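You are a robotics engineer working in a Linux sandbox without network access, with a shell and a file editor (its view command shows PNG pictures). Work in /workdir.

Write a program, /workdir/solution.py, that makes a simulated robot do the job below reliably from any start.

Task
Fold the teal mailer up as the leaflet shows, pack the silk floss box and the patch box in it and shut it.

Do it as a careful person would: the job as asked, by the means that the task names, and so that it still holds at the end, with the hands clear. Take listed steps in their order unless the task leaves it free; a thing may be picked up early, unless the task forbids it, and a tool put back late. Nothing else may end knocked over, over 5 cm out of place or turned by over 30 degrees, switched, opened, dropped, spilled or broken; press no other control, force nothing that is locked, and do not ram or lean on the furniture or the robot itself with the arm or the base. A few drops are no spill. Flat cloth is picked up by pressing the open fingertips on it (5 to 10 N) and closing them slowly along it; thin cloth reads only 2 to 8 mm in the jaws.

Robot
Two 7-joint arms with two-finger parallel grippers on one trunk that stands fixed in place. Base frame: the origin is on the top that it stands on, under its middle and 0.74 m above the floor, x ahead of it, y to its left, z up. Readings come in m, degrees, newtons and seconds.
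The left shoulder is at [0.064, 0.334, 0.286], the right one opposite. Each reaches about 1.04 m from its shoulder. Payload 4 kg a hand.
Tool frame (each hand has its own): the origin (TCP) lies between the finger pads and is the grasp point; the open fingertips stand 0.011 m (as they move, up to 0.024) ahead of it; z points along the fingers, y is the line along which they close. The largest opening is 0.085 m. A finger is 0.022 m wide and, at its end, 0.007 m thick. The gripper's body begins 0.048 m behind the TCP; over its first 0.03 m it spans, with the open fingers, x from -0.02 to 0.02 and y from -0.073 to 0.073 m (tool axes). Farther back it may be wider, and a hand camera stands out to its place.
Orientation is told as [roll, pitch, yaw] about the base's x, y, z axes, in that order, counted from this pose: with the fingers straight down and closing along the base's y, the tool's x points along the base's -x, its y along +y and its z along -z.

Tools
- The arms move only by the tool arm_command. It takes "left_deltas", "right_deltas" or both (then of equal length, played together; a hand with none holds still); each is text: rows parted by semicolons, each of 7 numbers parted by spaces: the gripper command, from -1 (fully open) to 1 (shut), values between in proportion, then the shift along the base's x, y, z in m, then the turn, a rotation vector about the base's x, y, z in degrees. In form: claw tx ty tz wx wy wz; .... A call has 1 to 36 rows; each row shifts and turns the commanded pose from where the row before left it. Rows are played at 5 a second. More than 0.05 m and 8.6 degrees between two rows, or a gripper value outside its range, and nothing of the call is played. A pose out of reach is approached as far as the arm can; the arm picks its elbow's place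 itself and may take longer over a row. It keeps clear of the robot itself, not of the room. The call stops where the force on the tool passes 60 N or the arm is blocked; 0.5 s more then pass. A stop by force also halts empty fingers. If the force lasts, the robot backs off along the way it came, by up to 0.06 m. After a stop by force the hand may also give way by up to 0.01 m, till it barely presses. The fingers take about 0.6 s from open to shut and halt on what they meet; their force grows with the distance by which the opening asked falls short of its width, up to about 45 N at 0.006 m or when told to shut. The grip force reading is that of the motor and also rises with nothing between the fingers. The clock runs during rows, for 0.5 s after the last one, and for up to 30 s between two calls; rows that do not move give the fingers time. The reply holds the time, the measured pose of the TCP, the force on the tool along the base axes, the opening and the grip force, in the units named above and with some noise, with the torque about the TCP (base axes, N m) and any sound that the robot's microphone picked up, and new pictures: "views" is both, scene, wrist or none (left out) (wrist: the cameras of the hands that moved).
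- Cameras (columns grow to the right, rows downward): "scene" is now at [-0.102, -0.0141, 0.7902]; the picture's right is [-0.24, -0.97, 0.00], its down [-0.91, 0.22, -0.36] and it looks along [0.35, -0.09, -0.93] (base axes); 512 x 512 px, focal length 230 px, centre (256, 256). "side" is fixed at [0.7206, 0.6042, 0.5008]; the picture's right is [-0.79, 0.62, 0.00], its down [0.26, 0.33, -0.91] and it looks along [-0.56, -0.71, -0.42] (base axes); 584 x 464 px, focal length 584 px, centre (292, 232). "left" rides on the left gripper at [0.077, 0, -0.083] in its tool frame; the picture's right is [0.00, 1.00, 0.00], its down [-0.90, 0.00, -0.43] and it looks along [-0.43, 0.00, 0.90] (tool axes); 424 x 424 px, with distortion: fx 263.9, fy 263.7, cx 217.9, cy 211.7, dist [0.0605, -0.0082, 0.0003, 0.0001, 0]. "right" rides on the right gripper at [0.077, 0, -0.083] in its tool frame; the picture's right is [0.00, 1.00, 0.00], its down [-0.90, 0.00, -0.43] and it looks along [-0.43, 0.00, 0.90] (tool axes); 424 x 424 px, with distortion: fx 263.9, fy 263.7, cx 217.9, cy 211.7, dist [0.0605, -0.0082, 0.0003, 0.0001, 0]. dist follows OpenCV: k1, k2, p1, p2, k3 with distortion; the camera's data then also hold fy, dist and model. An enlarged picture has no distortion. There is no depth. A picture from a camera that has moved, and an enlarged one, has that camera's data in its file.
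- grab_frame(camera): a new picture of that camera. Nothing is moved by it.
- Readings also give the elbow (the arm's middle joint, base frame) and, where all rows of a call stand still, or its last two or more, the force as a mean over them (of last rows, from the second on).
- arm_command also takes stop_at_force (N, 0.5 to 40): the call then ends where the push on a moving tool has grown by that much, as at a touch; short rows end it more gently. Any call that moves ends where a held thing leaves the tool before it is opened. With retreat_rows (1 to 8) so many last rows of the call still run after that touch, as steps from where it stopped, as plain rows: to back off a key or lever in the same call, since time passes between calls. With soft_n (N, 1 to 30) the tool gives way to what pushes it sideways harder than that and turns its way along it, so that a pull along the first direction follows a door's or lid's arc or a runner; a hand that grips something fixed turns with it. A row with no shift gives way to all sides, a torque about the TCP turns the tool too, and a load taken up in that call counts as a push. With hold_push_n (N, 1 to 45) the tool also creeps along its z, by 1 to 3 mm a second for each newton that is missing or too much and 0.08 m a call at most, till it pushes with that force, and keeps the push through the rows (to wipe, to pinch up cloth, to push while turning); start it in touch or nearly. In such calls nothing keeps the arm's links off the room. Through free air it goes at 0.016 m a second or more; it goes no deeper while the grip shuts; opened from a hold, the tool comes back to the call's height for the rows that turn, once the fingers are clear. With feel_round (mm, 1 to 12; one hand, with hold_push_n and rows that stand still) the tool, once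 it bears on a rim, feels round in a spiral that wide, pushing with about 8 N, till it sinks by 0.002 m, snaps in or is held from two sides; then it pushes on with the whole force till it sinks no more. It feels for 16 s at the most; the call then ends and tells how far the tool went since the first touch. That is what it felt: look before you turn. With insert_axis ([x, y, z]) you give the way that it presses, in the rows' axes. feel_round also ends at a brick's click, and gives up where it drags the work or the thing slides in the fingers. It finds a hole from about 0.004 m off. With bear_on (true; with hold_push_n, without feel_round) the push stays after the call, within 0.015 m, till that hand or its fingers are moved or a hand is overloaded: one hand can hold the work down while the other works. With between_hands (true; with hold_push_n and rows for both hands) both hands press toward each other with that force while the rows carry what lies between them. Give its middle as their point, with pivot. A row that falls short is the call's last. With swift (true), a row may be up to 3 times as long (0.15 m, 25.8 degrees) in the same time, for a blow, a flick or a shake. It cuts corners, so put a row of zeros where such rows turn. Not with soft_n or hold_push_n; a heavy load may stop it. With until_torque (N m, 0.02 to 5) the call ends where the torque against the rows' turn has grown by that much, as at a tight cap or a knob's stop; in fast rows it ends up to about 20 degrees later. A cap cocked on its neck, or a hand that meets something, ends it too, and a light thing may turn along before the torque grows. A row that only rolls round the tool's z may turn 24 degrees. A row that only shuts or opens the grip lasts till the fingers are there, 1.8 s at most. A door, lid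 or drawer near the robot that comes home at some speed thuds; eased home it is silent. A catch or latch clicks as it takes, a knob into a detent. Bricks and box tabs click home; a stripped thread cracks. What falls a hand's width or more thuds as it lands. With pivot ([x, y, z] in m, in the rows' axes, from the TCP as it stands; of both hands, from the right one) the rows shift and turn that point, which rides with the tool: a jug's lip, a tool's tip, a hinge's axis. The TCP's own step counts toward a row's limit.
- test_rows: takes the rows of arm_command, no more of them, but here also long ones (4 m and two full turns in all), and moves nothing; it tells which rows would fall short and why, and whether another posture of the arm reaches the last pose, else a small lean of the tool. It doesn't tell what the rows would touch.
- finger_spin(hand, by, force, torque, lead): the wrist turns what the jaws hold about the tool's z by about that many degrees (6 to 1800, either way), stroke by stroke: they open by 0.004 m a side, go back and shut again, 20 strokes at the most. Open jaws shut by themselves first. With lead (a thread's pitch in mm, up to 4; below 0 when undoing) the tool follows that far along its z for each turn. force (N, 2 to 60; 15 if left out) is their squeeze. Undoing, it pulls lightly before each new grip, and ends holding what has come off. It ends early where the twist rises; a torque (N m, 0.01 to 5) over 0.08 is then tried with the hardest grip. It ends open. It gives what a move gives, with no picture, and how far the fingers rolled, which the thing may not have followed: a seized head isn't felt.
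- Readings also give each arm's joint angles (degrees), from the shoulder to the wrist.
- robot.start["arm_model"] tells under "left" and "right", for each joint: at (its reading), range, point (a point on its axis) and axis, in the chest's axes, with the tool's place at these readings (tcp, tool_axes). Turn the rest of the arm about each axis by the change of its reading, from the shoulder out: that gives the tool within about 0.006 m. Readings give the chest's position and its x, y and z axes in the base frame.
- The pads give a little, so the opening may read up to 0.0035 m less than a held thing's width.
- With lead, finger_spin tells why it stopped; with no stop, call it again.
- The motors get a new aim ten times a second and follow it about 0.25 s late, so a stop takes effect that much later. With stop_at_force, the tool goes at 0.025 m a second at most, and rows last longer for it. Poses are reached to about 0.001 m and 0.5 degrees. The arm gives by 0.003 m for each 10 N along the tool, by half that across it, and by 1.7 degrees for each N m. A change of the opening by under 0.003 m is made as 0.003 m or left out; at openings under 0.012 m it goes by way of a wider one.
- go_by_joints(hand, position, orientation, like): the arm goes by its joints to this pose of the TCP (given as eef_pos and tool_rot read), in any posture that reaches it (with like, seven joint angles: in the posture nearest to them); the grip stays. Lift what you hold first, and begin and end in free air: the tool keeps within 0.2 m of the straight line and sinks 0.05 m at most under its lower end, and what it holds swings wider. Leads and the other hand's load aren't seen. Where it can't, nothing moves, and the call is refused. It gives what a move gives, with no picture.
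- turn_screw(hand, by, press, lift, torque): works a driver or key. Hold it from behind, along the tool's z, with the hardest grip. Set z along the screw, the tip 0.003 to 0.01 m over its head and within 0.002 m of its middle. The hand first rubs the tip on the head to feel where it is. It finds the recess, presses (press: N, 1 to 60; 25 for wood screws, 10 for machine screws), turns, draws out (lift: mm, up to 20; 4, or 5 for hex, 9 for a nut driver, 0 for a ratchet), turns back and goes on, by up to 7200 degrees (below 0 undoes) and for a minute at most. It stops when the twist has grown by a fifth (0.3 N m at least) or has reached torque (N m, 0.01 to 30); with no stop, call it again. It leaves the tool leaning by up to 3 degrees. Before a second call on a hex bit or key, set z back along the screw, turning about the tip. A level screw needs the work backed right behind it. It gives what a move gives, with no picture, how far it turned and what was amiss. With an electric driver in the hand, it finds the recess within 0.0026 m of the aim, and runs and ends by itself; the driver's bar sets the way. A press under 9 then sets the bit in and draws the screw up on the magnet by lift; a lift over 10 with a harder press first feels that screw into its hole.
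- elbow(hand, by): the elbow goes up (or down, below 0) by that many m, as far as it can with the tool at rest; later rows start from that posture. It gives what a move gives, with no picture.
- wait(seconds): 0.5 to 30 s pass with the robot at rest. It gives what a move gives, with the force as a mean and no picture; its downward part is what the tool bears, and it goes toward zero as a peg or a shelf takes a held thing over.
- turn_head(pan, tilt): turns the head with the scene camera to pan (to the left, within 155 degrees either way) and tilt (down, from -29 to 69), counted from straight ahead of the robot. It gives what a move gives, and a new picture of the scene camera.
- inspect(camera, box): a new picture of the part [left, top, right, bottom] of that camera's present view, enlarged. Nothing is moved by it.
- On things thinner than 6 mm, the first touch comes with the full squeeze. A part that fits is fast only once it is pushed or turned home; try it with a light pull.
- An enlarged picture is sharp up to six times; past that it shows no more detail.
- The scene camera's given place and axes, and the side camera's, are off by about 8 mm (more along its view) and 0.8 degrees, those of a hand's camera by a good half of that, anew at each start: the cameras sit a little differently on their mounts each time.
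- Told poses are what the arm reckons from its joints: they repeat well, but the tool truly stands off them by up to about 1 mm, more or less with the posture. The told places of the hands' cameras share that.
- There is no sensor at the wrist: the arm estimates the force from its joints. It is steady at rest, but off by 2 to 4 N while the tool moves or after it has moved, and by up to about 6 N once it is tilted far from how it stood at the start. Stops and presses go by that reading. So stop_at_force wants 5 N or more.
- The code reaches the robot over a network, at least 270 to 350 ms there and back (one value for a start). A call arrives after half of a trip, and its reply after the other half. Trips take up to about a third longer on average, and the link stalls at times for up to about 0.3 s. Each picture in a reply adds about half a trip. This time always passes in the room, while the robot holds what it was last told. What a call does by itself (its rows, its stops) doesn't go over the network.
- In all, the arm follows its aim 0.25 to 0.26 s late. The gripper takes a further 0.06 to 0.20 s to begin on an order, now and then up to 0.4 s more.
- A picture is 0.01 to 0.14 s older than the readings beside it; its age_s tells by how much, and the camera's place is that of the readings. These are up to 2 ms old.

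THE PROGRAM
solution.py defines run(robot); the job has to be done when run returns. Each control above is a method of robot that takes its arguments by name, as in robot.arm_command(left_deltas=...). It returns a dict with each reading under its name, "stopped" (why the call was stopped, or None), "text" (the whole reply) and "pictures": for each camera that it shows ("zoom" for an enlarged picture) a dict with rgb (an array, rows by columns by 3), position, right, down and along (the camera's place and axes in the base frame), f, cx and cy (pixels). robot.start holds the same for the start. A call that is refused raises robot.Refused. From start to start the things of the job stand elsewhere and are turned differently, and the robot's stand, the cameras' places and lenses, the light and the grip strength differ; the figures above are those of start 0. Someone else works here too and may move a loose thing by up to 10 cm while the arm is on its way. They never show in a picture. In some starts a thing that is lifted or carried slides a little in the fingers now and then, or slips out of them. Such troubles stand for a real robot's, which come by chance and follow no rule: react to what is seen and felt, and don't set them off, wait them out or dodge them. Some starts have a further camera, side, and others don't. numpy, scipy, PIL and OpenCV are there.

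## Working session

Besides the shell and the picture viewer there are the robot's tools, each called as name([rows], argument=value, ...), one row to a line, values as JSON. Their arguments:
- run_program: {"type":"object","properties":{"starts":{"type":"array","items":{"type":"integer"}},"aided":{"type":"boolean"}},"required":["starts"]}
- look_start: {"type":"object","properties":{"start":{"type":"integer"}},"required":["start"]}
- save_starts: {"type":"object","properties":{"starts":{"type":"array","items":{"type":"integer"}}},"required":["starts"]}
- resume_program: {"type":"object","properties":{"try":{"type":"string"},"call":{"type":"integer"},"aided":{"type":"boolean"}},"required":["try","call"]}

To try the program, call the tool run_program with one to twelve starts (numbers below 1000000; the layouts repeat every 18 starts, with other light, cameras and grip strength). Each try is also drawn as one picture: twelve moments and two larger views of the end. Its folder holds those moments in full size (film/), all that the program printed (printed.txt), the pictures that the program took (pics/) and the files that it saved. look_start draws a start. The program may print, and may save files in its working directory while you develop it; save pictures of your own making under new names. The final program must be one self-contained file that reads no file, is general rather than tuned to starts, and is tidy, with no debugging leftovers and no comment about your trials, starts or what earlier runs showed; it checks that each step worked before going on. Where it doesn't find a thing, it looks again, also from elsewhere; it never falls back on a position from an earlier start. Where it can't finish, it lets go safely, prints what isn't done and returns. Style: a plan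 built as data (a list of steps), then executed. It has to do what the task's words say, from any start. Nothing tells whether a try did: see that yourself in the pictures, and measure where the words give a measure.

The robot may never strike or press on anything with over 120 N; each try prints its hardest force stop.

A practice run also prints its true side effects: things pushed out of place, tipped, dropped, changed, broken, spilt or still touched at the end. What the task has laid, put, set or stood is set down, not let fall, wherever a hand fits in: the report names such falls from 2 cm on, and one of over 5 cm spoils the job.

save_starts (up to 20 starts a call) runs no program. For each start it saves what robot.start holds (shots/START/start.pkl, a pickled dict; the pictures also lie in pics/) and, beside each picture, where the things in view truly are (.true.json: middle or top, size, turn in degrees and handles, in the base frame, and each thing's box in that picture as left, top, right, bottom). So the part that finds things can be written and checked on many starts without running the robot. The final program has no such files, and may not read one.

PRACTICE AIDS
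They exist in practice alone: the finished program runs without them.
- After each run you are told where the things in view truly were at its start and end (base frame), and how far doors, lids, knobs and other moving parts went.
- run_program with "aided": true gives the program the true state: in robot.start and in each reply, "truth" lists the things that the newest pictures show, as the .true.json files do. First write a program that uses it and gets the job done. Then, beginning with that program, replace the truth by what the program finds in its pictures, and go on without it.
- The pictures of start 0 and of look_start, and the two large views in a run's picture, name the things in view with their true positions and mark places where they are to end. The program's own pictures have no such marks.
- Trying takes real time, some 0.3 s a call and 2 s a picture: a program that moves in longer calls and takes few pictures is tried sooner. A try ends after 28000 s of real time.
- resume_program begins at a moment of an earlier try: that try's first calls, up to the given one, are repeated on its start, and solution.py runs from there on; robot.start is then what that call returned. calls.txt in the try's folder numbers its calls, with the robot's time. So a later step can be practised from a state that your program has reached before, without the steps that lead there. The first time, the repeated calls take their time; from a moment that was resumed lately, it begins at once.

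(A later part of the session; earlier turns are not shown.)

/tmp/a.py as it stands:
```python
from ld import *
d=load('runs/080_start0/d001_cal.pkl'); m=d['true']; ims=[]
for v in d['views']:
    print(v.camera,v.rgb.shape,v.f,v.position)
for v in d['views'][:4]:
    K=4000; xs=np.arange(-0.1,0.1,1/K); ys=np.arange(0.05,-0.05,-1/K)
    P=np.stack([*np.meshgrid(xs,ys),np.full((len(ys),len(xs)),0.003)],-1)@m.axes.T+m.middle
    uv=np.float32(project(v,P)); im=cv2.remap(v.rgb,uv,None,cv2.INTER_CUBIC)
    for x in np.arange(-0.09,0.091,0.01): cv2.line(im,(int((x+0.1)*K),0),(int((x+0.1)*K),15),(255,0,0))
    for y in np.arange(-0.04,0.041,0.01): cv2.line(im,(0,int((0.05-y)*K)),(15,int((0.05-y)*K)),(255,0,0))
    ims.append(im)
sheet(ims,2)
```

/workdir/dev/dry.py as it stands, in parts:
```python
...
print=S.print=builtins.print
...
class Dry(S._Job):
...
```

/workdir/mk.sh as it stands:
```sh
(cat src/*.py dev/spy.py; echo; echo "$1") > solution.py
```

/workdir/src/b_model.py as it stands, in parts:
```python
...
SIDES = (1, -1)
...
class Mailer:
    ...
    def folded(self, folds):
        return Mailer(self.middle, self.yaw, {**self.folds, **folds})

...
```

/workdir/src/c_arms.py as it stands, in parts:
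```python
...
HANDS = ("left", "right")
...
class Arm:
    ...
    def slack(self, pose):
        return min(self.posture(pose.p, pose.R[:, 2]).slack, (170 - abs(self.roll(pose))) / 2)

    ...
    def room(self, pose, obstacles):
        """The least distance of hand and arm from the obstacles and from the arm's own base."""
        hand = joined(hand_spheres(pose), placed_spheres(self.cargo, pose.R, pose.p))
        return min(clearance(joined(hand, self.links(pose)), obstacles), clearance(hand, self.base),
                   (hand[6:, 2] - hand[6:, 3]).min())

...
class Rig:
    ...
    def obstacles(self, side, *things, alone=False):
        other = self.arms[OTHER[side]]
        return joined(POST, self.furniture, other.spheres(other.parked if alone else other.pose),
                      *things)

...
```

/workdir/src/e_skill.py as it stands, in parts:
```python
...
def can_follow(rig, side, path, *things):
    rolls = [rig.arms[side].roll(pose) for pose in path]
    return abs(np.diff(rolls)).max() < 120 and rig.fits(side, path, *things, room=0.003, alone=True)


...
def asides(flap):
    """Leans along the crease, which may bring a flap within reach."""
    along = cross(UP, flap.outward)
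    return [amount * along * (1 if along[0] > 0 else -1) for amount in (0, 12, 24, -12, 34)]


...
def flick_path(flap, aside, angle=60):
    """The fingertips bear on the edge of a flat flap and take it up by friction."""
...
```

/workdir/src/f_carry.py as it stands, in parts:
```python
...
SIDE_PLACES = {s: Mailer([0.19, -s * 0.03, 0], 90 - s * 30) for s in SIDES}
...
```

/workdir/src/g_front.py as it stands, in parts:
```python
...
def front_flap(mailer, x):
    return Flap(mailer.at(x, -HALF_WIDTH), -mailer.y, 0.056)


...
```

```bash
cd /workdir && cat src/l_job.py src/m_plan.py dev/spy.py dev/ld.py dev/a.py dev/tr.py dev/dry.py dev/w.py dev/sh.py dev/ed.py
```

```text
# ---------------------------------------------------------------- keeping track of the work

class Job:
    """The robot, and what it knows of the table, the mailer and the boxes."""

    def __init__(self, robot):
        self.rig = Rig(robot)
        self.eyes = Eyes(self.rig)
        self.table, self.mailer, self.boxes = None, None, {}
        self.unsure = set()         # boxes that were handled since they were last seen
        self.packed = set()         # boxes that were last seen in the mailer

    def things(self, without=None):
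        return joined(*([self.mailer.spheres()] if self.mailer else []),
                      *(box_spheres(box) for name, box in self.boxes.items() if name != without))

    def fill_level(self, without=None):
        return CARD + sum(BOX_SIZES[name][2] for name in self.packed - {without})

    def expect(self, folds):
        self.mailer = self.mailer.folded(folds)

    def send_hands(self, where):
        for side in sorted(HANDS, key=lambda side: -self.rig.arms[side].pose.p[2]):
            self.rig.go(side, getattr(self.rig.arms[side], where), self.things())

    def mailer_views(self, cameras=CAMERAS):
        corners = np.vstack(list(self.mailer.outlines().values()))
        around = np.vstack([corners + 0.03 * way for way in (X, -X, Y, -Y, UP)])
        return [self.eyes.snapshot(camera, around) for camera in cameras]

    def search_views(self):
        """Ever more pictures of the table, from ever more places."""
        yield [self.eyes.snapshot(camera) for camera in CAMERAS]
        for where in ("parked", "watching"):
            self.send_hands(where)
            yield [self.eyes.snapshot(camera) for camera in CAMERAS]
        for side, arm in self.rig.arms.items():
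            for x, y in ((0.3, 0.55), (0.12, 0.7)):
                eye = np.array([x, arm.sign * y, 0.36])
                self.rig.go(side, looking(eye, [0.13, arm.sign * 0.45, 0], X), self.things())
                yield [self.eyes.snapshot(side)]

    def find_blank(self):
        for views in itertools.islice(self.search_views(), 3):
            self.mailer = find_place(views[:1], search_mailer(views[0], Mailer(0.15 * X, 0)))
            if self.mailer:
                return views
        raise Failure("the mailer is nowhere to be seen")

    def calibration_views(self):
        """The blank, seen by each hand from two sides with the camera turned far round."""
        rig, views, target = self.rig, [], self.mailer.at(*BALANCE)
        for side, arm in rig.arms.items():
            for x, y, z, roll in ((0.30, -0.12, 0.34, -110), (0.24, 0.04, 0.38, 110)):
                eye = np.array([x, 0.7 * target[1] + arm.sign * y, z])
                poses = (looking(eye, target, heading(arm.sign * (45 + share * roll)))
                         for share in (1, 0.8, 0.6, 0.4))
                for pose in poses:
                    if rig.fits(side, [pose], room=0.03, alone=True):
                        rig.go(side, pose, self.things())
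                        views += self.mailer_views([side])
                        break
            rig.go(side, arm.watching, self.things())
        return views + self.mailer_views()

    def survey(self):
        """Find table, blank and boxes, and learn from the blank how the cameras truly sit."""
        for side, arm in self.rig.arms.items():
            x, y, z = arm.pose.p
            self.rig.move(side, [arm.pose._replace(p=np.array([min(x, 0.32), y, max(z, 0.33)]))])
        self.send_hands("parked")
        overviews = self.find_blank()
        self.note_table(overviews[0])
        self.mailer, self.eyes.errors = calibrate(self.calibration_views(), self.mailer)
        overviews = [corrected(view, self.eyes.errors[view.camera]) for view in overviews]
        self.note_table(overviews[0])
        for name in BOX_SIZES:
            self.find_box(name, overviews)

    def note_table(self, view):
        self.table = find_table(view)
        self.rig.furniture = joined(UNSEEN, self.table.furniture)

    def seek_mailer(self):
        """Look over the whole table for a mailer that is not where it was expected."""
        view = self.eyes.snapshot("scene")
        guess = search_mailer(view, self.mailer)
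        self.mailer = find_place([view], guess, self.boxes.values()) or self.mailer

    def look(self):
        """Bring the hands away and see where the mailer stands and how it is folded."""
        for _ in range(4):
            self.send_hands("watching")
            views, guess = self.mailer_views(), self.mailer
            self.mailer = track_mailer(views, guess, self.boxes.values()) or guess
            if self.mailer is guess:
                self.seek_mailer()
            elif self.mailer.is_at(guess, 0.07):
                break
        else:
            raise Failure("the mailer is not to be seen standing on the table")
        for name in sorted(self.unsure):
            self.find_box(name, views)

    def confirm_mailer(self):
        """Just before it is touched, see that the mailer still is where the hands expect it."""
        aside = max(HANDS, key=lambda side: norm(self.rig.arms[side].pose.p - self.mailer.middle))
        seen = find_place(self.mailer_views(["scene", aside]), self.mailer, self.boxes.values())
        if not (seen and seen.is_at(self.mailer, 0.007)):
            self.seek_mailer()
            raise Failure("the mailer has been moved")

    def find_box(self, name, views):
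        for views in itertools.chain([views], self.search_views()):
            box = spot_box(name, views, self.mailer, self.fill_level(without=name))
            if box:
                self.boxes[name] = box
                self.unsure.discard(name)
                self.packed.discard(name)
                if self.mailer.holds(box.middle):
                    self.packed.add(name)
                return
        raise Failure(f"the {name} is nowhere to be seen")

    def look_closely(self, name, side):
        self.unsure.add(name)
        self.find_box(name, [self.eyes.snapshot(side)])


# ---------------------------------------------------------------- the plan

# A step is tried till it is seen to be done; before each try the mailer is brought to `place`.
Step = namedtuple("Step", "what action is_done place tries", defaults=(None, 4))


def folded_to(least, *creases):
    """A check that these creases together are folded at least so far."""
    return lambda job: sum(job.mailer.folds[name] for name in creases) >= least


def ear_steps(s):
    return [Step(f"fold a {ear} in", partial(fold_ear, name=(ear, s)), folded_to(75, (ear, s)),
                 SIDE_PLACES[s]) for ear in ("back ear", "front ear")]


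def side_wall_steps(s):
    """An ear that was pushed out again would jam the side wall, so the ears come first."""
    outer, top, inner = side_folds(s, 0, 0, 0)
    place = SIDE_PLACES[s]
    return [
        *ear_steps(s),
        Step("stand the front wall straight", right_front_wall, folded_to(82, "front"), place),
        Step("stand the back wall straight", partial(draw_to, goal=place), folded_to(84, "back"), place),
        Step("lift an inner wall", partial(lift_inner_wall, s=s), folded_to(11, top, inner), place),
        Step("raise a side wall", partial(crease_strip, s=s), folded_to(105, outer, top, inner), place),
        Step("roll a side wall in and lock it", partial(roll_side_wall, s=s),
             folded_to(255, outer, top, inner), place)]


def choose_side(job):
    """The work can be done in two mirror images; take the one that has room and is nearer."""
    blank = job.mailer
    return min(SIDES, key=lambda s: (
        not back_wall_has_room(job, BLANK_PLACES[s]),
        distance_left(complex(*blank.at(*BALANCE)[:2]), blank.yaw, BLANK_PLACES[s])))


def make_plan(s):
    """The steps, in the leaflet's order."""
    return [
        *(Step(f"clear the {name} out of the way", partial(clear_away, name=name),
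               partial(is_out_of_the_way, name=name)) for name in BOX_SIZES),
        Step("slide the blank within reach of both hands", partial(push_once, goal=BLANK_PLACES[s]),
             lambda job: back_wall_has_room(job, job.mailer), tries=24),
        Step("lift the tuck flap", lift_tuck, folded_to(12, "tuck")),
        Step("swing the lid up", swing_lid_up, folded_to(40, "back")),
        Step("crease the back wall", crease_back_wall, folded_to(76, "back")),
        Step("lift the front wall", partial(lift_front_wall, s=s), folded_to(12, "front"),
             SIDE_PLACES[s]),
        Step("crease the front wall", crease_front_wall, folded_to(72, "front"), SIDE_PLACES[s]),
        *ear_steps(s), *ear_steps(-s), *side_wall_steps(-s), *side_wall_steps(s),
        *(Step("fold a wing of the lid in", partial(fold_wing, s=t), folded_to(88, ("wing", t)),
               SIDE_PLACES[t]) for t in (s, -s)),
        Step("crease the tuck flap", crease_tuck, folded_to(45, "tuck"), LID_PLACES[-s]),
        *(Step(f"pack the {name}", partial(pack, name=name), partial(is_packed, name=name),
               LID_PLACES[-s], tries=6) for name in BOX_SIZES),
        Step("shut the lid", shut_lid, folded_to(86, "lid"), LID_PLACES[-s])]


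def carry_out(job, step):
    """Try a step till it is done; after a failed try the mailer is placed more exactly."""
    for attempt in range(step.tries):
        if step.is_done(job):
            return
        print('==',step.what,job.robot.n) #DBG
        try:
            for slack in (0.008 if attempt else 0.016, 0.016, 0.016):
                if step.place and not job.mailer.is_at(step.place, slack):
                    draw_to(job, step.place)
                    job.look()
            step.action(job)
        except (Failure, job.rig.robot.Refused) as trouble:
            print(f"trouble with the step '{step.what}': {trouble}")
            job.rig.let_go()
        job.look()
        dbg(job,'done') #DBG
    if not step.is_done(job):
        raise Failure(f"it did not work in {step.tries} tries")


def run(robot):
    job, undone = Job(robot), ["find the mailer and the boxes"]
    try:
        job.survey()
        plan = make_plan(choose_side(job))
        plan = choose(job, plan) #DBG
        for index, step in enumerate(plan):
            undone = [later.what for later in plan[index:]]
            carry_out(job, step)
        print("the mailer is folded, packed and shut")
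    except (Failure, robot.Refused) as trouble:
        job.rig.let_go()
        print(f"stopped: {trouble}; not done: {', '.join(undone)}")
import builtins
np.set_printoptions(precision=4, suppress=True, linewidth=200)
_log=open('log.txt','w')
def print(*a): builtins.print(*a,file=_log,flush=True)
TRUE={'front wall':'front','back wall':'back','lid':'lid','tuck flap':'tuck'}
for _s,_n in((1,'right'),(-1,'left')):
    for _a,_b in(('front ear','front ear'),('back ear','back ear'),('outer wall','outer'),('wall top','top'),('inner wall','inner'),('lid wing','wing')): TRUE[_n+' '+_a]=(_b,_s)
def short(k): return k if isinstance(k,str) else ''.join(w[0] for w in k[0].split())+'+-'[k[1]<0]
class Spy:
    """wraps the robot: keeps the truth, logs odd replies"""
    def __init__(s,robot):
        s._r=robot; s.T={}; s.start=robot.start; s.Refused=robot.Refused; s.seen={}; s.n=0; s.time=0; s.take(robot.start); s.cams=dict(robot.start.get('pictures') or {})
    def take(s,r):
        s.time=r.get('time',s.time)
        for x in r.get('truth') or []: 
            k=x['name'].replace('teal mailer ','')
            if k=='mailer leaflet' and k in s.T and norm(np.subtract(x['centre'],s.T[k]['centre']))>0.002: print('LEAFLET MOVED',s.n,x['centre'])
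            s.T[k]=x; s.seen[k]=s.n
    def __getattr__(s,k):
        f=getattr(s._r,k)
        def g(**kw):
            r=f(**kw); s.n+=1; s.take(r)
            if k=='grab_frame': s.cams.update(r['pictures'])
            if k in('arm_command','go_by_joints'):
                ex=[l[:170] for l in r['text'].split('\n') if l and not l.startswith(('left_','right_','time','chest','head')) and 'joints allow' not in l and 'as was asked' not in l]
                if ex: print('   !',s.n,ex)
            return r
        return g
    def mailer(s):
        m=s.T['teal mailer']
        return Mailer(m['centre'],m['yaw'],{v:s.T[k]['now'] for k,v in TRUE.items() if k in s.T})
    def text(s):
        m=s.T['teal mailer']
        return ' '.join('%s=%.0f%s'%(short(v),s.T[k]['now'],'?'*(s.seen[k]<s.n)) for k,v in TRUE.items() if k in s.T and abs(s.T[k]['now'])>1.5)+' | %s %.0f %s'%(m['centre'],m['yaw'],m['tilt'] or '')
    def zoom(s,cam,p,size=0.3):
        if cam not in s.cams: s.grab_frame(camera=cam)
        c=s.cams[cam]
        d=np.array(p)-c['position']; z=d@c['along']; u=c['cx']+c['f']*(d@c['right'])/z; v=c['cy']+c['f']*(d@c['down'])/z; r=c['f']*size/2/z
        H,W=c['rgb'].shape[:2]
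        return s.inspect(camera=cam,box=[int(max(0,u-r)),int(max(0,v-r)),int(min(W,u+r)),int(min(H,v+r))])
def dbg(job,tag,side=None):
    r=job.rig; e=''
    if side and PEEK[0]=='hand': job.robot.inspect(camera=side,box=[62,100,372,410])
    elif side and PEEK[0]: job.robot.zoom(PEEK[0],job.mailer.at(*PEEK[1]),PEEK[2])
    if side: e='lag %s gap %.4f'%((job.mailer.axes.T@(r.measured(side).p-r.arms[side].pose.p)*1e3).round(1),r.reading[side+'_finger_gap'])
    print('[%d %.0fs] %s:'%(job.robot.n,job.robot.time,tag),(job.robot.text() if job.robot.T else '') if side else seen_text(job.mailer)+' '+diff(job.mailer),e)
PEEK=[None,(0,0.03,0.04),0.4]
import pickle,time
SPY=[None]; COUNT=[0]; USE=['truth']; RANGE=[None,None,None,None,{}]
def dump(kind,views,**k):
    pickle.dump(dict(kind=kind,views=[tuple(v._replace(rgb=cv2.imencode('.png',v.rgb)[1])) for v in views],T=dict(SPY[0].T),seen={n:SPY[0].n-v for n,v in SPY[0].seen.items()},n=SPY[0].n,**k),open('d%03d_%s.pkl'%(COUNT[0],kind),'wb')); COUNT[0]+=1
def raw(m): return (m.middle,m.yaw,m.folds)
def true_mailer(guess=None,age=4):
    s=SPY[0]; m=s.mailer()
    return Mailer(m.middle,m.yaw,{**(guess.folds if guess else {}),**{v:s.T[k]['now'] for k,v in TRUE.items() if k in s.T and s.seen[k]>s.n-age}})
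def true_box(n,age=4):
    s=SPY[0]
    return Box(np.array(s.T[n]['centre']),turn(s.T[n]['yaw']*UP),BOX_SIZES[n]) if n in s.T and s.seen[n]>s.n-age else None
SEE={k:globals().get(k) for k in('find_place','calibrate','track_mailer','spot_box')}
def diff(m):
    s=SPY[0]
    if 'teal mailer' not in s.T: return ''
    t=s.mailer(); return 'err %s %.1f %s'%(((m.middle-t.middle)[:2]*1e3).round(1),wrap(m.yaw-t.yaw),' '.join('%s%+.0f'%(short(v),m.folds[v]-t.folds[v]) for k,v in TRUE.items() if k in s.T and s.seen[k]>s.n-4 and abs(m.folds[v]-t.folds[v])>5.5))
def seen_text(m): return ' '.join('%s=%.0f'%(short(k),v) for k,v in m.folds.items() if abs(v)>4)+' | %s %.0f'%(m.middle[:2].round(3),m.yaw)
def calibrate(views,m):
    dump('cal',views,guess=raw(m)); m,err=SEE['calibrate'](views,m); print('cal',len(views),diff(m),*[np.r_[(e[:3]*1000).round(1),e[3:].round(2)] for e in err.values()]); pickle.dump(err,open('err.pkl','wb')); return m,err
def track_mailer(views,g,boxes):
    dump('track',views,guess=raw(g),boxes=[tuple(b) for b in boxes]); m=SEE['track_mailer'](views,g,boxes)
    if not m: print('LOST',COUNT[0]-1)
    return m
def find_place(views,g,boxes=()):
    m=SEE['find_place'](views,g,boxes)
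    if not (m and m.is_at(g,0.004)): dump('place',views,guess=raw(g),boxes=[tuple(b) for b in boxes]); print('PLACE',COUNT[0]-1,g.middle[:2],round(g.yaw),m and (m.middle[:2],round(m.yaw),diff(m)))
    return m
def spot_box(name,views,m,support):
    dump('box',views,name=name,guess=raw(m),support=support); b=SEE['spot_box'](name,views,m,support); t=SPY[0].T.get(name)
    print('   box',COUNT[0]-1,name[0],len(views),b and (b.middle.round(3),t and (((b.middle-t['centre'])*1e3).round(1),round(wrap(2*(azimuth_of(b.axes[:,0])-t['yaw']))/2,1),t['tilt'])))
    return b
_Job=Job
class Job(_Job):
    def __init__(s,robot):
        s.robot=SPY[0]=Spy(robot); _Job.__init__(s,s.robot)
    def survey(s):
        if RANGE[0] is None: _Job.survey(s); pickle.dump(tuple(s.table),open('table.pkl','wb')); return dbg(s,'surveyed')
        s.eyes.errors.update(RANGE[4]); s.mailer=true_mailer(Mailer(LEVEL,0,RANGE[3]),99); s.look(); s.note_table(s.eyes.snapshot('scene'))
        for n in BOX_SIZES: s.find_box(n,[s.eyes.snapshot('scene')])
def choose(job,plan):
    if RANGE[2]: plan=make_plan(RANGE[2])
    return plan[RANGE[0]:RANGE[1]]
BOXED={'back':90,'tuck':25,'front':90,**{(e,s):90 for e in('front ear','back ear','outer','top','inner') for s in SIDES}}
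LEANED={**BOXED,'lid':-38,'tuck':58,('wing',1):100,('wing',-1):100}
import sys,glob,pickle; sys.path.insert(0,'.'); sys.path.insert(0,'dev')
import solution as S, builtins
from solution import *
print=S.print=builtins.print
def load(f):
    d=pickle.load(open(f,'rb')); d['views']=[View(*v)._replace(rgb=cv2.imdecode(v[1],1)) for v in d['views']]
    d['views']=[v._replace(robot=v.robot[~((v.robot[:,2]>0.5)&(v.robot[:,1]==0))]) for v in d['views']]
    T=d['T']; m=T['teal mailer']; g=d['guess'][2] if 'guess' in d else {}
    d['true']=Mailer(m['centre'],m['yaw'],{**g,**{v:T[k]['now'] for k,v in TRUE.items() if k in T and d['seen'][k]<4}}); d['tilt']=m['tilt']
    if 'guess' in d: d['guess']=Mailer(*d['guess'])
    return d
def sheet(ims,cols,S=None,name='v/a.png'):
    ims=[cv2.resize(im,(S,int(S*im.shape[0]/im.shape[1])),interpolation=cv2.INTER_AREA) if S else im for im in ims]
    while len(ims)%cols: ims.append(ims[0]*0)
    cv2.imwrite(name,np.vstack([np.hstack(ims[i:i+cols]) for i in range(0,len(ims),cols)])[...,::-1])
def overlay(views,m,boxes=()):
    ims=[]
    for v,dr in zip(views,draw_mailer(views,m)):
        e=mailer_evidence(v,m,boxes); im=np.dstack([dr,e.seen,e.seen]); im[e.hidden>0]//=2; im[e.hidden>0,2]+=90; ims.append(im)
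    return ims
def fixed(f):
    d=load(f); err=pickle.load(open(f.rsplit('/',1)[0]+'/err.pkl','rb'))
    if d.get('errors') is None: d['views']=[corrected(v,err[v.camera]) for v in d['views']]
    return d
from ld import *
from mock import Mock
import time
ims=[]
for n in range(18):
    m=Mock(n); rig=Rig(m); robot=joined(POST[POST[:,2]<0.5],*(a.spheres(a.pose) for a in rig.arms.values()))
    v=view_of('scene',m.start['pictures']['scene'],robot); T={t['name']:t for t in m.start['truth']}
    t=time.time(); tb=find_table(v); b=search_mailer(v,Mailer(0.15*X,0)); b=find_place([v],b); tm=T['teal mailer']
    out=[n,*(rig.arms[h].pose.p.round(2) for h in HANDS),'blank',b and ((b.middle-tm['centre'])[:2].round(3),round(wrap(b.yaw-tm['yaw'])))]
    im=v.rgb.copy()
    cv2.polylines(im,[np.int32(project(v,np.c_[tb.outline[:,0],np.zeros(len(tb.outline))]))],True,(255,0,0))
    for s in tb.furniture: cv2.circle(im,np.int32(project(v,s[:3])).tolist(),1,(255,0,255))
    for name in BOX_SIZES:
        x=SEE['spot_box'](name,[v],b or Mailer(X,0),CARD)
        out+=[name[0],x and ((x.middle-T[name]['centre'])[:2].round(3),round(wrap(2*(azimuth_of(x.axes[:,0])-T[name]['yaw']))/2)) if name in T else '-']
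    print(*out,'%.1fs'%(time.time()-t)); ims.append(im[130:450])
sheet(ims,4,400)
import os; os.environ['OMP_NUM_THREADS']=os.environ['OPENBLAS_NUM_THREADS']='1'
from ld import *
import time,multiprocessing as mp
cv2.setNumThreads(1)
def boxes_of(d): return [Box(np.array(d['T'][n]['centre']),turn(d['T'][n]['yaw']*UP),BOX_SIZES[n]) for n in BOX_SIZES if n in d['T']]
def one(f):
    d=fixed(f); t=time.process_time(); m,cost,share=SEE['track_mailer'](d['views'],d['guess'],boxes_of(d)); T=d['true']
    known=[v for k,v in TRUE.items() if k in d['T'] and d['seen'][k]<4]
    bad=' '.join('%s=%.0f(%.0f)'%(short(k),m.folds[k],T.folds[k]) for k in known if abs(m.folds[k]-T.folds[k])>3.5)
    bad+=' '+' '.join('%s=%.0f[%.0f]'%(short(k),m.folds[k],T.folds[k]) for k in CREASES if k not in known and abs(m.folds[k]-T.folds[k])>8)
    return '%s %5.1f %5.1f %4.1f c%5.0f s%.2f h%.2f %.0fs %s %s'%(f[9:-10],*((m.middle-T.middle)[:2]*1e3),wrap(m.yaw-T.yaw),cost,*share,time.process_time()-t,bad,'TILT' if d['tilt'] else '')
if __name__=='__main__':
    fs=sorted(glob.glob('runs/%s*/d*track.pkl'%sys.argv[1]))
    if len(sys.argv)>2: fs=eval('fs[%s]'%sys.argv[2])
    with mp.Pool(2) as p:
        for r in p.imap(one,fs): print(r,flush=True)
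import sys,time; sys.path.insert(0,'.'); sys.path.insert(0,'dev')
import solution as S, builtins
from solution import *
print=S.print=builtins.print
from mock import Mock,audit
Mock.wait=lambda s,seconds: dict(s.r)
class Dry(S._Job):
    def __init__(s,n,mailer=None):
        s.m=Mock(n); s.robot=S.SPY[0]=Spy(s.m); s.rig=Rig(s.robot); s.unsure=set(); s.packed=set(); s.note_table(view_of('scene',s.m.start['pictures']['scene'],joined(POST[POST[:,2]<0.5],*(a.spheres(a.pose) for a in s.rig.arms.values())))); s.mailer=mailer or s.robot.mailer(); s.report=audit(s,s.m,vars(S))
        s.boxes={n:true_box(n,99) for n in BOX_SIZES if true_box(n,99)}
    def look(s): s.send_hands('watching'); s.packed={n for n,b in s.boxes.items() if s.mailer.holds(b.middle) and s.mailer.folds['tuck']>40}
    def confirm_mailer(s): pass
    def look_closely(s,name,side): s.m.width=s.boxes[name].size[1]-0.001
S.dbg=lambda *a:None
def dry(n=9,first=None,last=None,s=None,mailer=None,setup=None):
    job=Dry(n,mailer)
    if setup: setup(job)
    job.look()
    for step in make_plan(s or choose_side(job))[first:last]:
        t=time.time(); carry_out(job,step); job.m.width=0; print('   %.1fs'%(time.time()-t),job.report())
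    return job
from dry import *
def wall(job):
    feet=[(0.295,-0.41),(0.385,-0.17),(0.39,0),(0.385,0.17),(0.295,0.41)]
    job.rig.furniture=joined(*(rod((a[0]+0.38*z+0.02,a[1],z),(b[0]+0.38*z+0.02,b[1],z),0.02) for a,b in zip(feet,feet[1:]) for z in np.arange(0.01,0.27,0.03)))
dry(int(sys.argv[1]),setup=wall if len(sys.argv)>2 else None)
from ld import *
ims=[]
for k in sys.argv[3:]:
    d=load(glob.glob('runs/%s/d%03d*.pkl'%(sys.argv[1],int(k)))[0])
    for v in d['views']:
        im=(255*(v.rgb/255.)**0.75).astype(np.uint8); cv2.putText(im,'%s %s %s'%(k,d['kind'],v.camera),(4,16),0,0.6,(255,255,0),1); ims.append(im)
sheet(ims,int(sys.argv[2]),400)
def sub(p,*pairs):
    s=open(p).read()
    for a,b in zip(pairs[::2],pairs[1::2]):
        assert a in s,(p,a)
        s=s.replace(a,b)
    open(p,'w').write(s)
def between(p,a,b,new):
    s=open(p).read(); i=s.index(a); j=s.index(b,i) if b else len(s)
    open(p,'w').write(s[:i]+new+s[j:])
```

```bash
cd /workdir && sed -i "s/b=find_place(\[v\],b)/b=SEE['find_place']([v],b)/" dev/a.py && sh mk.sh "" && python3 dev/a.py 2>&1 | tail -30
```

```text
0 [ 0.38 -0.01  0.28] [ 0.48 -0.51  0.3 ] blank (array([-0.009,  0.004]), 1) s (array([-0.007,  0.004]), 5) p (array([-0.015, -0.001]), 0) 1.1s
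   fits silk floss box []
1 [ 0.54 -0.06  0.29] [ 0.06 -0.68  0.32] blank (array([ 0.001, -0.011]), 0) s None p (array([ 0.003, -0.01 ]), 1) 0.9s
2 [0.42 0.19 0.3 ] [ 0.49 -0.23  0.32] blank (array([0.001, 0.005]), 0) s (array([-0.001,  0.012]), 1) p (array([-0.001,  0.001]), 1) 1.3s
   fits patch box []
3 [ 0.45 -0.08  0.34] [ 0.06 -0.8   0.23] blank (array([0.001, 0.007]), 0) s (array([-0.001,  0.01 ]), 1) p None 1.1s
4 [0.54 0.03 0.32] [ 0.51 -0.48  0.31] blank (array([-0.004,  0.005]), 0) s (array([-0.004,  0.003]), -2) p (array([-0.   ,  0.008]), -2) 1.3s
5 [0.06 0.68 0.34] [0.38 0.02 0.28] blank (array([-0.004,  0.012]), -1) s (array([-0.001,  0.027]), -4) p (array([-0.005,  0.008]), -1) 1.2s
   fits patch box [(array([0.207, 0.388]), np.float64(0.8))]
6 [0.43 0.46 0.27] [0.37 0.04 0.24] blank (array([ 0.01 , -0.008]), 0) s (array([ 0.011, -0.011]), -1) p (array([-0.003, -0.002]), -21) 1.3s
   fits patch box []
7 [ 0.37 -0.04  0.31] [ 0.06 -0.68  0.32] blank (array([0.001, 0.008]), 0) s (array([0.003, 0.009]), 1) p None 1.1s
8 [0.42 0.53 0.33] [0.38 0.02 0.27] blank (array([-0.005, -0.001]), -1) s (array([-0.002, -0.006]), 3) p (array([-0.004,  0.004]), 0) 1.2s
9 [0.35 0.52 0.34] [0.45 0.08 0.3 ] blank (array([-0.004,  0.018]), 0) s (array([0.002, 0.014]), 1) p (array([-0.001,  0.028]), 1) 1.0s
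   fits silk floss box []
10 [ 0.54 -0.02  0.29] [ 0.06 -0.8   0.29] blank (array([-0.008,  0.015]), 1) s None p (array([-0.011,  0.013]), 2) 1.0s
11 [0.06 0.8  0.24] [0.38 0.02 0.24] blank (array([-0.01 , -0.007]), 1) s (array([-0.007, -0.002]), 2) p (array([-0.005, -0.014]), -6) 1.4s
12 [0.46 0.04 0.25] [ 0.42 -0.45  0.28] blank (array([0.007, 0.006]), 0) s (array([0.01 , 0.006]), -1) p (array([0.008, 0.007]), 3) 1.3s
   fits patch box []
13 [0.45 0.58 0.32] [0.37 0.06 0.26] blank (array([-0.005,  0.009]), 0) s (array([-0.003,  0.008]), 1) p None 1.0s
14 [0.46 0.28 0.3 ] [ 0.44 -0.14  0.28] blank (array([-0.001,  0.004]), 0) s (array([-0.004,  0.004]), -1) p (array([0.   , 0.002]), 0) 1.3s
15 [ 0.38 -0.02  0.25] [ 0.06 -0.8   0.28] blank (array([0.006, 0.016]), 0) s (array([0.007, 0.016]), 0) p (array([0.015, 0.015]), -20) 1.1s
16 [0.44 0.51 0.31] [0.37 0.06 0.29] blank (array([-0.002,  0.02 ]), 0) s (array([-0.001,  0.024]), -1) p (array([-0.003,  0.022]), 2) 1.1s
17 [ 0.38 -0.01  0.3 ] [ 0.43 -0.49  0.28] blank (array([ 0.007, -0.012]), 0) s (array([ 0.008, -0.01 ]), 0) p (array([ 0.001, -0.02 ]), -13) 1.2s
```

View /workdir/v/a.png

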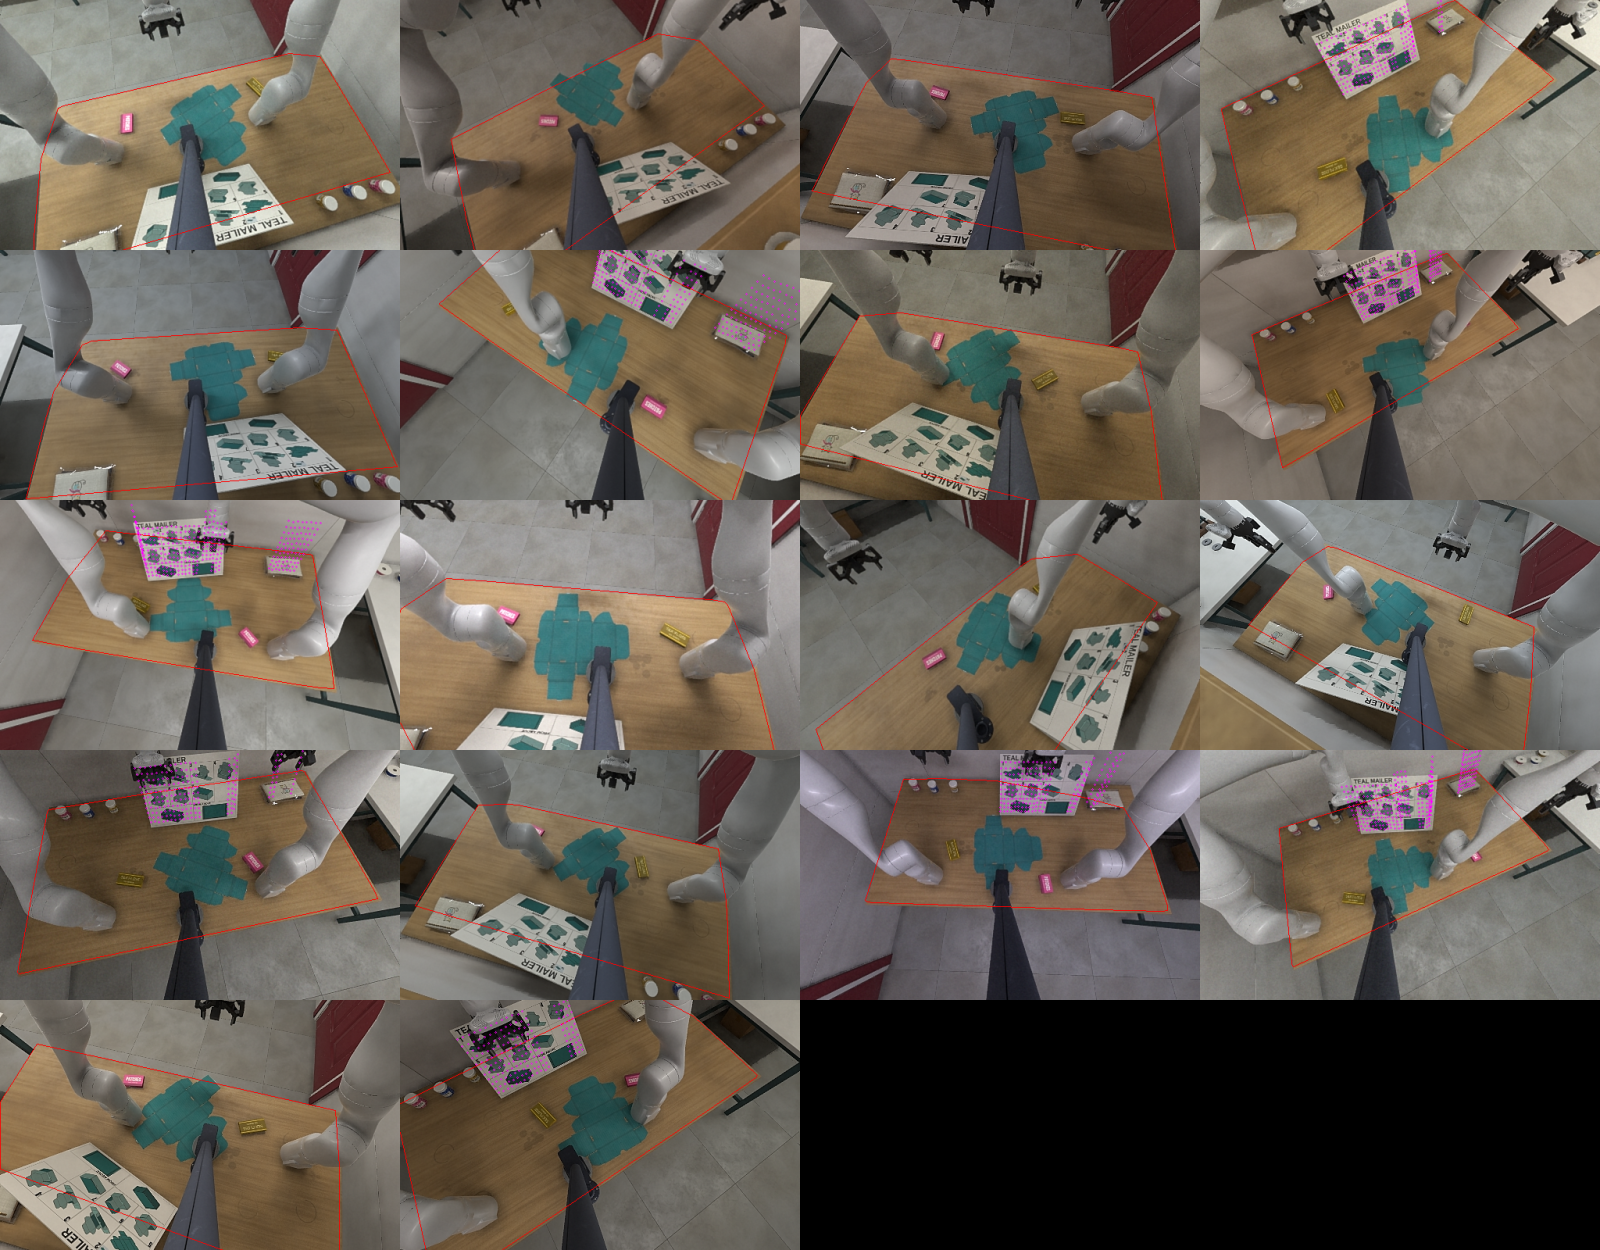

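```bash
cd /workdir && export OMP_NUM_THREADS=1 OPENBLAS_NUM_THREADS=1; (timeout 280 python3 dev/w.py 9 > v/dry9.txt 2>&1 &) ; timeout 280 python3 dev/w.py 8 > v/dry8.txt 2>&1; sleep 5; grep -v '^hold\|^PUSH' v/dry9.txt | cut -c1-150 | tail -80; echo; grep -i 'trouble\|TIGHT\|Error\|Fail' v/dry8.txt | head -20; tail -3 v/dry8.txt
```

```text
trouble with the step 'lift the front wall': the hands cannot both reach the mailer
trouble with the step 'lift the front wall': the hands cannot both reach the mailer
trouble with the step 'lift the front wall': the hands cannot both reach the mailer
trouble with the step 'lift the front wall': the hands cannot both reach the mailer
    raise Failure(f"it did not work in {step.tries} tries")
solution.Failure: it did not work in 4 tries
  File "/workdir/solution.py", line 2100, in carry_out
    raise Failure(f"it did not work in {step.tries} tries")
solution.Failure: it did not work in 4 tries
```

```bash
cd /workdir && cut -c1-170 v/dry9.txt | tail -90; echo ------; cut -c1-170 v/dry8.txt | head -50; cat dev/mock.py
```

```text
------
   0.0s {'slack': ((12.5), 'left', 0, (0.412, 0.512, 0.332)), 'room': (0.04, 'left', 0, (0.412, 0.512, 0.332))}
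== clear the patch box out of the way 2
box patch box left [-0.15 -0.15 -0.98] [-0.15 -0.15 -0.98] [0.1697 0.5497 0.0078]
   0.3s {'slack': ((9.3), 'left', 6, (0.213, 0.294, 0.2)), 'room': (-0.0, 'left', 8, (0.173, 0.553, 0.028))}
== slide the blank within reach of both hands 11
PUSH left False 0.183 0.0424 -0.047 -0.999 0.17 23.0 -23.0 0.138 0.092 -77.0 0.088 0.131 -113
== slide the blank within reach of both hands 17
PUSH left True 0.0 0.055 -0.5 0.866 0.027 0.0 0.0 0.08814314584295427 0.13083251602170587 -113.25260746163792 0.103 0.133 -113
== slide the blank within reach of both hands 21
PUSH right False -0.067 0.215 0.933 0.36 0.03 -13.0 13.0 0.10303925291662522 0.13259489908157956 -113.25260746163792 0.104 0.128 -120
== slide the blank within reach of both hands 28
PUSH left True 0.0 0.055 -0.866 0.5 0.027 0.0 0.0 0.10430988528160659 0.12802615745092463 -119.77227659210475 0.117 0.136 -120
   17.0s {'slack': ((5.4), 'left', 18, (0.163, 0.014, 0.023)), 'room': (0.013, 'left', 13, (0.055, -0.059, 0.027))}
== lift the tuck flap 32
hold left [-0.0032  0.1305  0.0065] [ 0.3   0.07 -0.95] [-0.8  0.5 -0.2] work [0.     0.2685 0.03  ] [ 0.  0. -1.]
   0.5s {'slack': ((7.5), 'left', 35, (0.225, 0.072, 0.021)), 'room': (0.01, 'right', 37, (0.337, 0.01, 0.03))}
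== swing the lid up 43
hold left [-0.1715 -0.0103  0.0077] [-0.41 -0.14 -0.9 ] [ 0.8 -0.5 -0.3] work [0.     0.2667 0.0461] [-0.26  0.39 -0.89]
   0.7s {'slack': ((5.3), 'left', 45, (0.204, 0.293, 0.02)), 'room': (0.019, 'right', 47, (0.355, -0.006, 0.028))}
== crease the back wall 53
hold left [-0.1715 -0.0103  0.0077] [-0.41 -0.14 -0.9 ] [ 0.8 -0.5 -0.3] work [-0.      0.1022  0.0707] [-0.5   0.28 -0.82]
   0.5s {'slack': ((5.3), 'left', 55, (0.204, 0.293, 0.02)), 'room': (0.035, 'left', 55, (0.204, 0.293, 0.02))}
== lift the front wall 65
draw left 0 0.004
trouble with the step 'lift the front wall': the hands cannot both reach the mailer
== lift the front wall 71
trouble with the step 'lift the front wall': the hands cannot both reach the mailer
== lift the front wall 71
trouble with the step 'lift the front wall': the hands cannot both reach the mailer
== lift the front wall 71
trouble with the step 'lift the front wall': the hands cannot both reach the mailer
Traceback (most recent call last):
  File "/workdir/dev/w.py", line 5, in <module>
    dry(int(sys.argv[1]),setup=wall if len(sys.argv)>2 else None)
    ~~~^^^^^^^^^^^^^^^^^^^^^^^^^^^^^^^^^^^^^^^^^^^^^^^^^^^^^^^^^^
  File "/workdir/dev/dry.py", line 20, in dry
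    t=time.time(); carry_out(job,step); job.m.width=0; print('   %.1fs'%(time.time()-t),job.report())
                   ~~~~~~~~~^^^^^^^^^^
  File "/workdir/solution.py", line 2100, in carry_out
    raise Failure(f"it did not work in {step.tries} tries")
solution.Failure: it did not work in 4 tries
import pickle,glob,json,numpy as np
from scipy.spatial.transform import Rotation as Rot
class Mock:
    class Refused(Exception): pass
    def __init__(s,n):
        s.start=pickle.load(open(f'/workdir/shots/{n}/start.pkl','rb')); T={}
        for f in glob.glob(f'/workdir/shots/{n}/pics/*.true.json'):
            for t in json.load(open(f))['things']: T[t['name']]=t
        s.Refused=Mock.Refused; s.start['truth']=list(T.values()); s.r=dict(s.start); s.r['text']=''; s.r['truth']=[]; s.hook=None
    def arm_command(s,views=None,**k):
        for h in('left','right'):
            if h+'_deltas' not in k: continue
            a=np.array([[float(v) for v in r.split()] for r in k[h+'_deltas'].split(';')])
            assert len(a)<=36 and np.linalg.norm(a[:,1:4],axis=1).max()<=0.05 and np.linalg.norm(a[:,4:],axis=1).max()<=8.6 and abs(a[:,0]).max()<=1
            for r in a:
                s.r[h+'_eef_pos']=s.r[h+'_eef_pos']+r[1:4]; s.r[h+'_finger_gap']=(1-r[0])*0.0425 if not (0.008>getattr(s,'width',0)-(1-r[0])*0.0425>0) else s.width
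                s.r[h+'_tool_rot']=(Rot.from_rotvec(r[4:],degrees=True)*Rot.from_euler('xyz',s.r[h+'_tool_rot'],degrees=True)).as_euler('xyz',degrees=True)
                if s.hook: s.hook(h)
            s.r['time']+=0.2*len(a)+0.85
        return dict(s.r)
    def inspect(s,**k): return dict(s.r)
    def grab_frame(s,**k): return dict(s.r)
def audit(job,m,G):
    rig=job.rig; worst={'slack':(99,),'room':(99,)}
    def pose(h): return G['Pose'](np.array(m.r[h+'_eef_pos']),Rot.from_euler('xyz',m.r[h+'_tool_rot'],degrees=True).as_matrix()@G['POINTING_DOWN'],m.r[h+'_finger_gap'])
    def hook(h):
        a=rig.arms[h]; p=pose(h); j=list(m.r[h+'_joint angles']); j[6]=a.sign*a.roll(p); m.r[h+'_joint angles']=j
        worst['slack']=min(worst['slack'],(round(a.slack(p),1),h,job.robot.n,tuple(p.p.round(3).tolist())))
        worst['room']=min(worst['room'],(round(float(a.room(p,rig.obstacles(h))),3),h,job.robot.n,tuple(p.p.round(3).tolist())))
    m.hook=hook
    def report():
        r=str(worst).replace('np.float64',''); worst.update(slack=(99,),room=(99,)); return r
    return report
```

```bash
cd /workdir && export OMP_NUM_THREADS=1 OPENBLAS_NUM_THREADS=1; ps aux | grep w.py | head -3; cat v/dry9.txt | cut -c1-170 | tail -40; cat > dev/t2.py <<'EOF'
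from dry import *
for n in (9,8):
  for s in SIDES:
    m=SIDE_PLACES[s].folded({'back':90,'tuck':25}); job=Dry(n,m); rig=job.rig; job.boxes={}
    flap=front_flap(m,s*0.062)
    for aside in asides(flap):
        path=flick_path(flap,aside)
        print(n,s,aside.round(),[(side,can_follow(rig,side,path),round(min(rig.arms[side].slack(p) for p in path)),round(min(rig.arms[side].room(p,rig.obstacles(side,alone=True)) for p in path),3)) for side in HANDS])
EOF
python3 dev/t2.py
```

```text
agent     9644  0.0  0.0   7696  3204 ?        S    17:37   0:00 timeout 280 python3 dev/w.py 9
agent     9691  0.0  0.0   4320  2680 ?        S    17:38   0:00 grep w.py
9 1 [ 0.  0. -0.] [('left', True, 19, np.float64(0.053)), ('right', True, 13, np.float64(0.053))]
9 1 [ 6. 10. -0.] [('left', True, 14, np.float64(0.045)), ('right', True, 33, np.float64(0.045))]
9 1 [12. 21. -0.] [('left', True, 18, np.float64(0.035)), ('right', True, 42, np.float64(0.035))]
9 1 [ -6. -10.   0.] [('left', True, 30, np.float64(0.045)), ('right', False, -8, np.float64(0.045))]
9 1 [17. 29. -0.] [('left', True, 26, np.float64(0.025)), ('right', True, 29, np.float64(0.025))]
9 -1 [ 0. -0. -0.] [('left', True, 13, np.float64(0.053)), ('right', True, 19, np.float64(0.053))]
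9 -1 [  6. -10.  -0.] [('left', True, 33, np.float64(0.045)), ('right', True, 14, np.float64(0.045))]
9 -1 [ 12. -21.  -0.] [('left', True, 42, np.float64(0.035)), ('right', True, 18, np.float64(0.035))]
9 -1 [-6. 10.  0.] [('left', False, -8, np.float64(0.045)), ('right', True, 30, np.float64(0.045))]
9 -1 [ 17. -29.  -0.] [('left', True, 29, np.float64(0.025)), ('right', True, 26, np.float64(0.025))]
8 1 [ 0.  0. -0.] [('left', True, 19, np.float64(0.049)), ('right', True, 13, np.float64(0.049))]
8 1 [ 6. 10. -0.] [('left', True, 14, np.float64(0.019)), ('right', True, 33, np.float64(0.019))]
8 1 [12. 21. -0.] [('left', False, 18, np.float64(-0.001)), ('right', False, 42, np.float64(-0.001))]
8 1 [ -6. -10.   0.] [('left', True, 30, np.float64(0.045)), ('right', False, -8, np.float64(0.045))]
8 1 [17. 29. -0.] [('left', False, 26, np.float64(-0.04)), ('right', False, 29, np.float64(-0.04))]
8 -1 [ 0. -0. -0.] [('left', False, 13, np.float64(-0.005)), ('right', False, 19, np.float64(-0.005))]
8 -1 [  6. -10.  -0.] [('left', False, 33, np.float64(0.001)), ('right', False, 14, np.float64(0.001))]
8 -1 [ 12. -21.  -0.] [('left', False, 42, np.float64(-0.001)), ('right', False, 18, np.float64(-0.001))]
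8 -1 [-6. 10.  0.] [('left', False, -8, np.float64(-0.001)), ('right', False, 30, np.float64(-0.001))]
8 -1 [ 17. -29.  -0.] [('left', False, 29, np.float64(-0.014)), ('right', False, 26, np.float64(-0.014))]
```

```bash
cd /workdir && export OMP_NUM_THREADS=1 OPENBLAS_NUM_THREADS=1; cat > dev/t2.py <<'EOF'
from dry import *
for n in (3,5,7,8,12,14,15,17):
    job=Dry(n); T=job.robot.T; l=T.get('mailer leaflet')
    f=job.table.furniture; f=f[f[:,2]<0.01]
    print(n,{k:l[k] for k in l if k not in('name','box')} if l else None)
    print('    ',[(round(float(x-0.02),3),round(float(y),2)) for x,y in f[::3,:2]])
EOF
python3 dev/t2.py; cat v/dry9.txt | cut -c1-170 | grep -i 'trouble\|TIGHT\|Error\|Fail\|=='
```

```text
3 {'centre': [0.485, -0.28, 0.133], 'size': [0.42, 0.193, 0.265], 'yaw': -90.0, 'tilt': 0, 'foot_top_z': [0.0, 0.265]}
     [(0.485, -0.72), (0.415, -0.48), (0.405, -0.42), (0.405, -0.32), (0.405, -0.26), (0.405, -0.2), (0.405, -0.14), (0.405, -0.08)]
5 {'centre': [0.489, 0.185, 0.133], 'size': [0.42, 0.193, 0.265], 'yaw': -88.0, 'tilt': 0, 'foot_top_z': [0.0, 0.265]}
     [(0.485, -0.36), (0.495, -0.3), (0.49, -0.24), (0.495, -0.18), (0.41, 0.04), (0.405, 0.18), (0.405, 0.24), (0.405, 0.3), (0.4, 0.36), (0.405, 0.42)]
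7 {'centre': [0.507, -0.281, 0.133], 'size': [0.42, 0.193, 0.265], 'yaw': -88.0, 'tilt': 0, 'foot_top_z': [0.0, 0.265]}
     [(0.495, -0.7), (0.495, -0.64), (0.47, -0.5), (0.43, -0.44), (0.425, -0.34), (0.425, -0.28), (0.42, -0.22), (0.42, -0.16), (0.42, -0.1)]
8 {'centre': [0.47, 0.185, 0.133], 'size': [0.42, 0.193, 0.265], 'yaw': -76.0, 'tilt': 0, 'foot_top_z': [0.0, 0.265]}
     [(0.48, -0.44), (0.48, -0.38), (0.47, -0.32), (0.415, -0.0), (0.49, 0.06), (0.38, 0.12), (0.37, 0.18), (0.36, 0.24), (0.34, 0.3), (0.33, 0.36), (0.435, 0.42)]
12 {'centre': [0.521, -0.097, 0.133], 'size': [0.42, 0.193, 0.265], 'yaw': -93.0, 'tilt': 0, 'foot_top_z': [0.0, 0.265]}
     [(0.495, -0.62), (0.455, -0.3), (0.44, -0.12), (0.445, -0.06), (0.445, -0.0), (0.45, 0.06), (0.455, 0.12)]
14 {'centre': [0.511, -0.187, 0.133], 'size': [0.42, 0.193, 0.265], 'yaw': -88.0, 'tilt': 0, 'foot_top_z': [0.0, 0.265]}
     [(0.49, -0.54), (0.495, -0.48), (0.43, -0.36), (0.425, -0.18), (0.42, -0.12), (0.42, -0.06), (0.415, -0.0)]
15 {'centre': [0.453, -0.246, 0.133], 'size': [0.42, 0.193, 0.265], 'yaw': -109.0, 'tilt': 0, 'foot_top_z': [0.0, 0.265]}
     [(0.495, -0.84), (0.495, -0.78), (0.495, -0.72), (0.445, -0.48), (0.355, -0.42), (0.32, -0.36), (0.435, -0.3), (0.36, -0.24), (0.385, -0.18), (0.405, -0.12), (0.42, -0.06), (0.445, -0.0)]
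17 {'centre': [0.521, -0.078, 0.133], 'size': [0.42, 0.193, 0.265], 'yaw': -89.0, 'tilt': 0, 'foot_top_z': [0.0, 0.265]}
     [(0.455, -0.3), (0.45, -0.24), (0.45, -0.08), (0.445, -0.02), (0.445, 0.04), (0.445, 0.1)]
== clear the silk floss box out of the way 2
== slide the blank within reach of both hands 14
== slide the blank within reach of both hands 20
== slide the blank within reach of both hands 26
== slide the blank within reach of both hands 30
== lift the tuck flap 37
== swing the lid up 46
== crease the back wall 56
== lift the front wall 68
== crease the front wall 83
== fold a back ear in 95
trouble with the step 'fold a back ear in': the hands cannot both reach the mailer
== fold a back ear in 95
trouble with the step 'fold a back ear in': the hands cannot both reach the mailer
== fold a back ear in 95
trouble with the step 'fold a back ear in': the hands cannot both reach the mailer
== fold a back ear in 95
trouble with the step 'fold a back ear in': the hands cannot both reach the mailer
    raise Failure(f"it did not work in {step.tries} tries")
solution.Failure: it did not work in 4 tries
```

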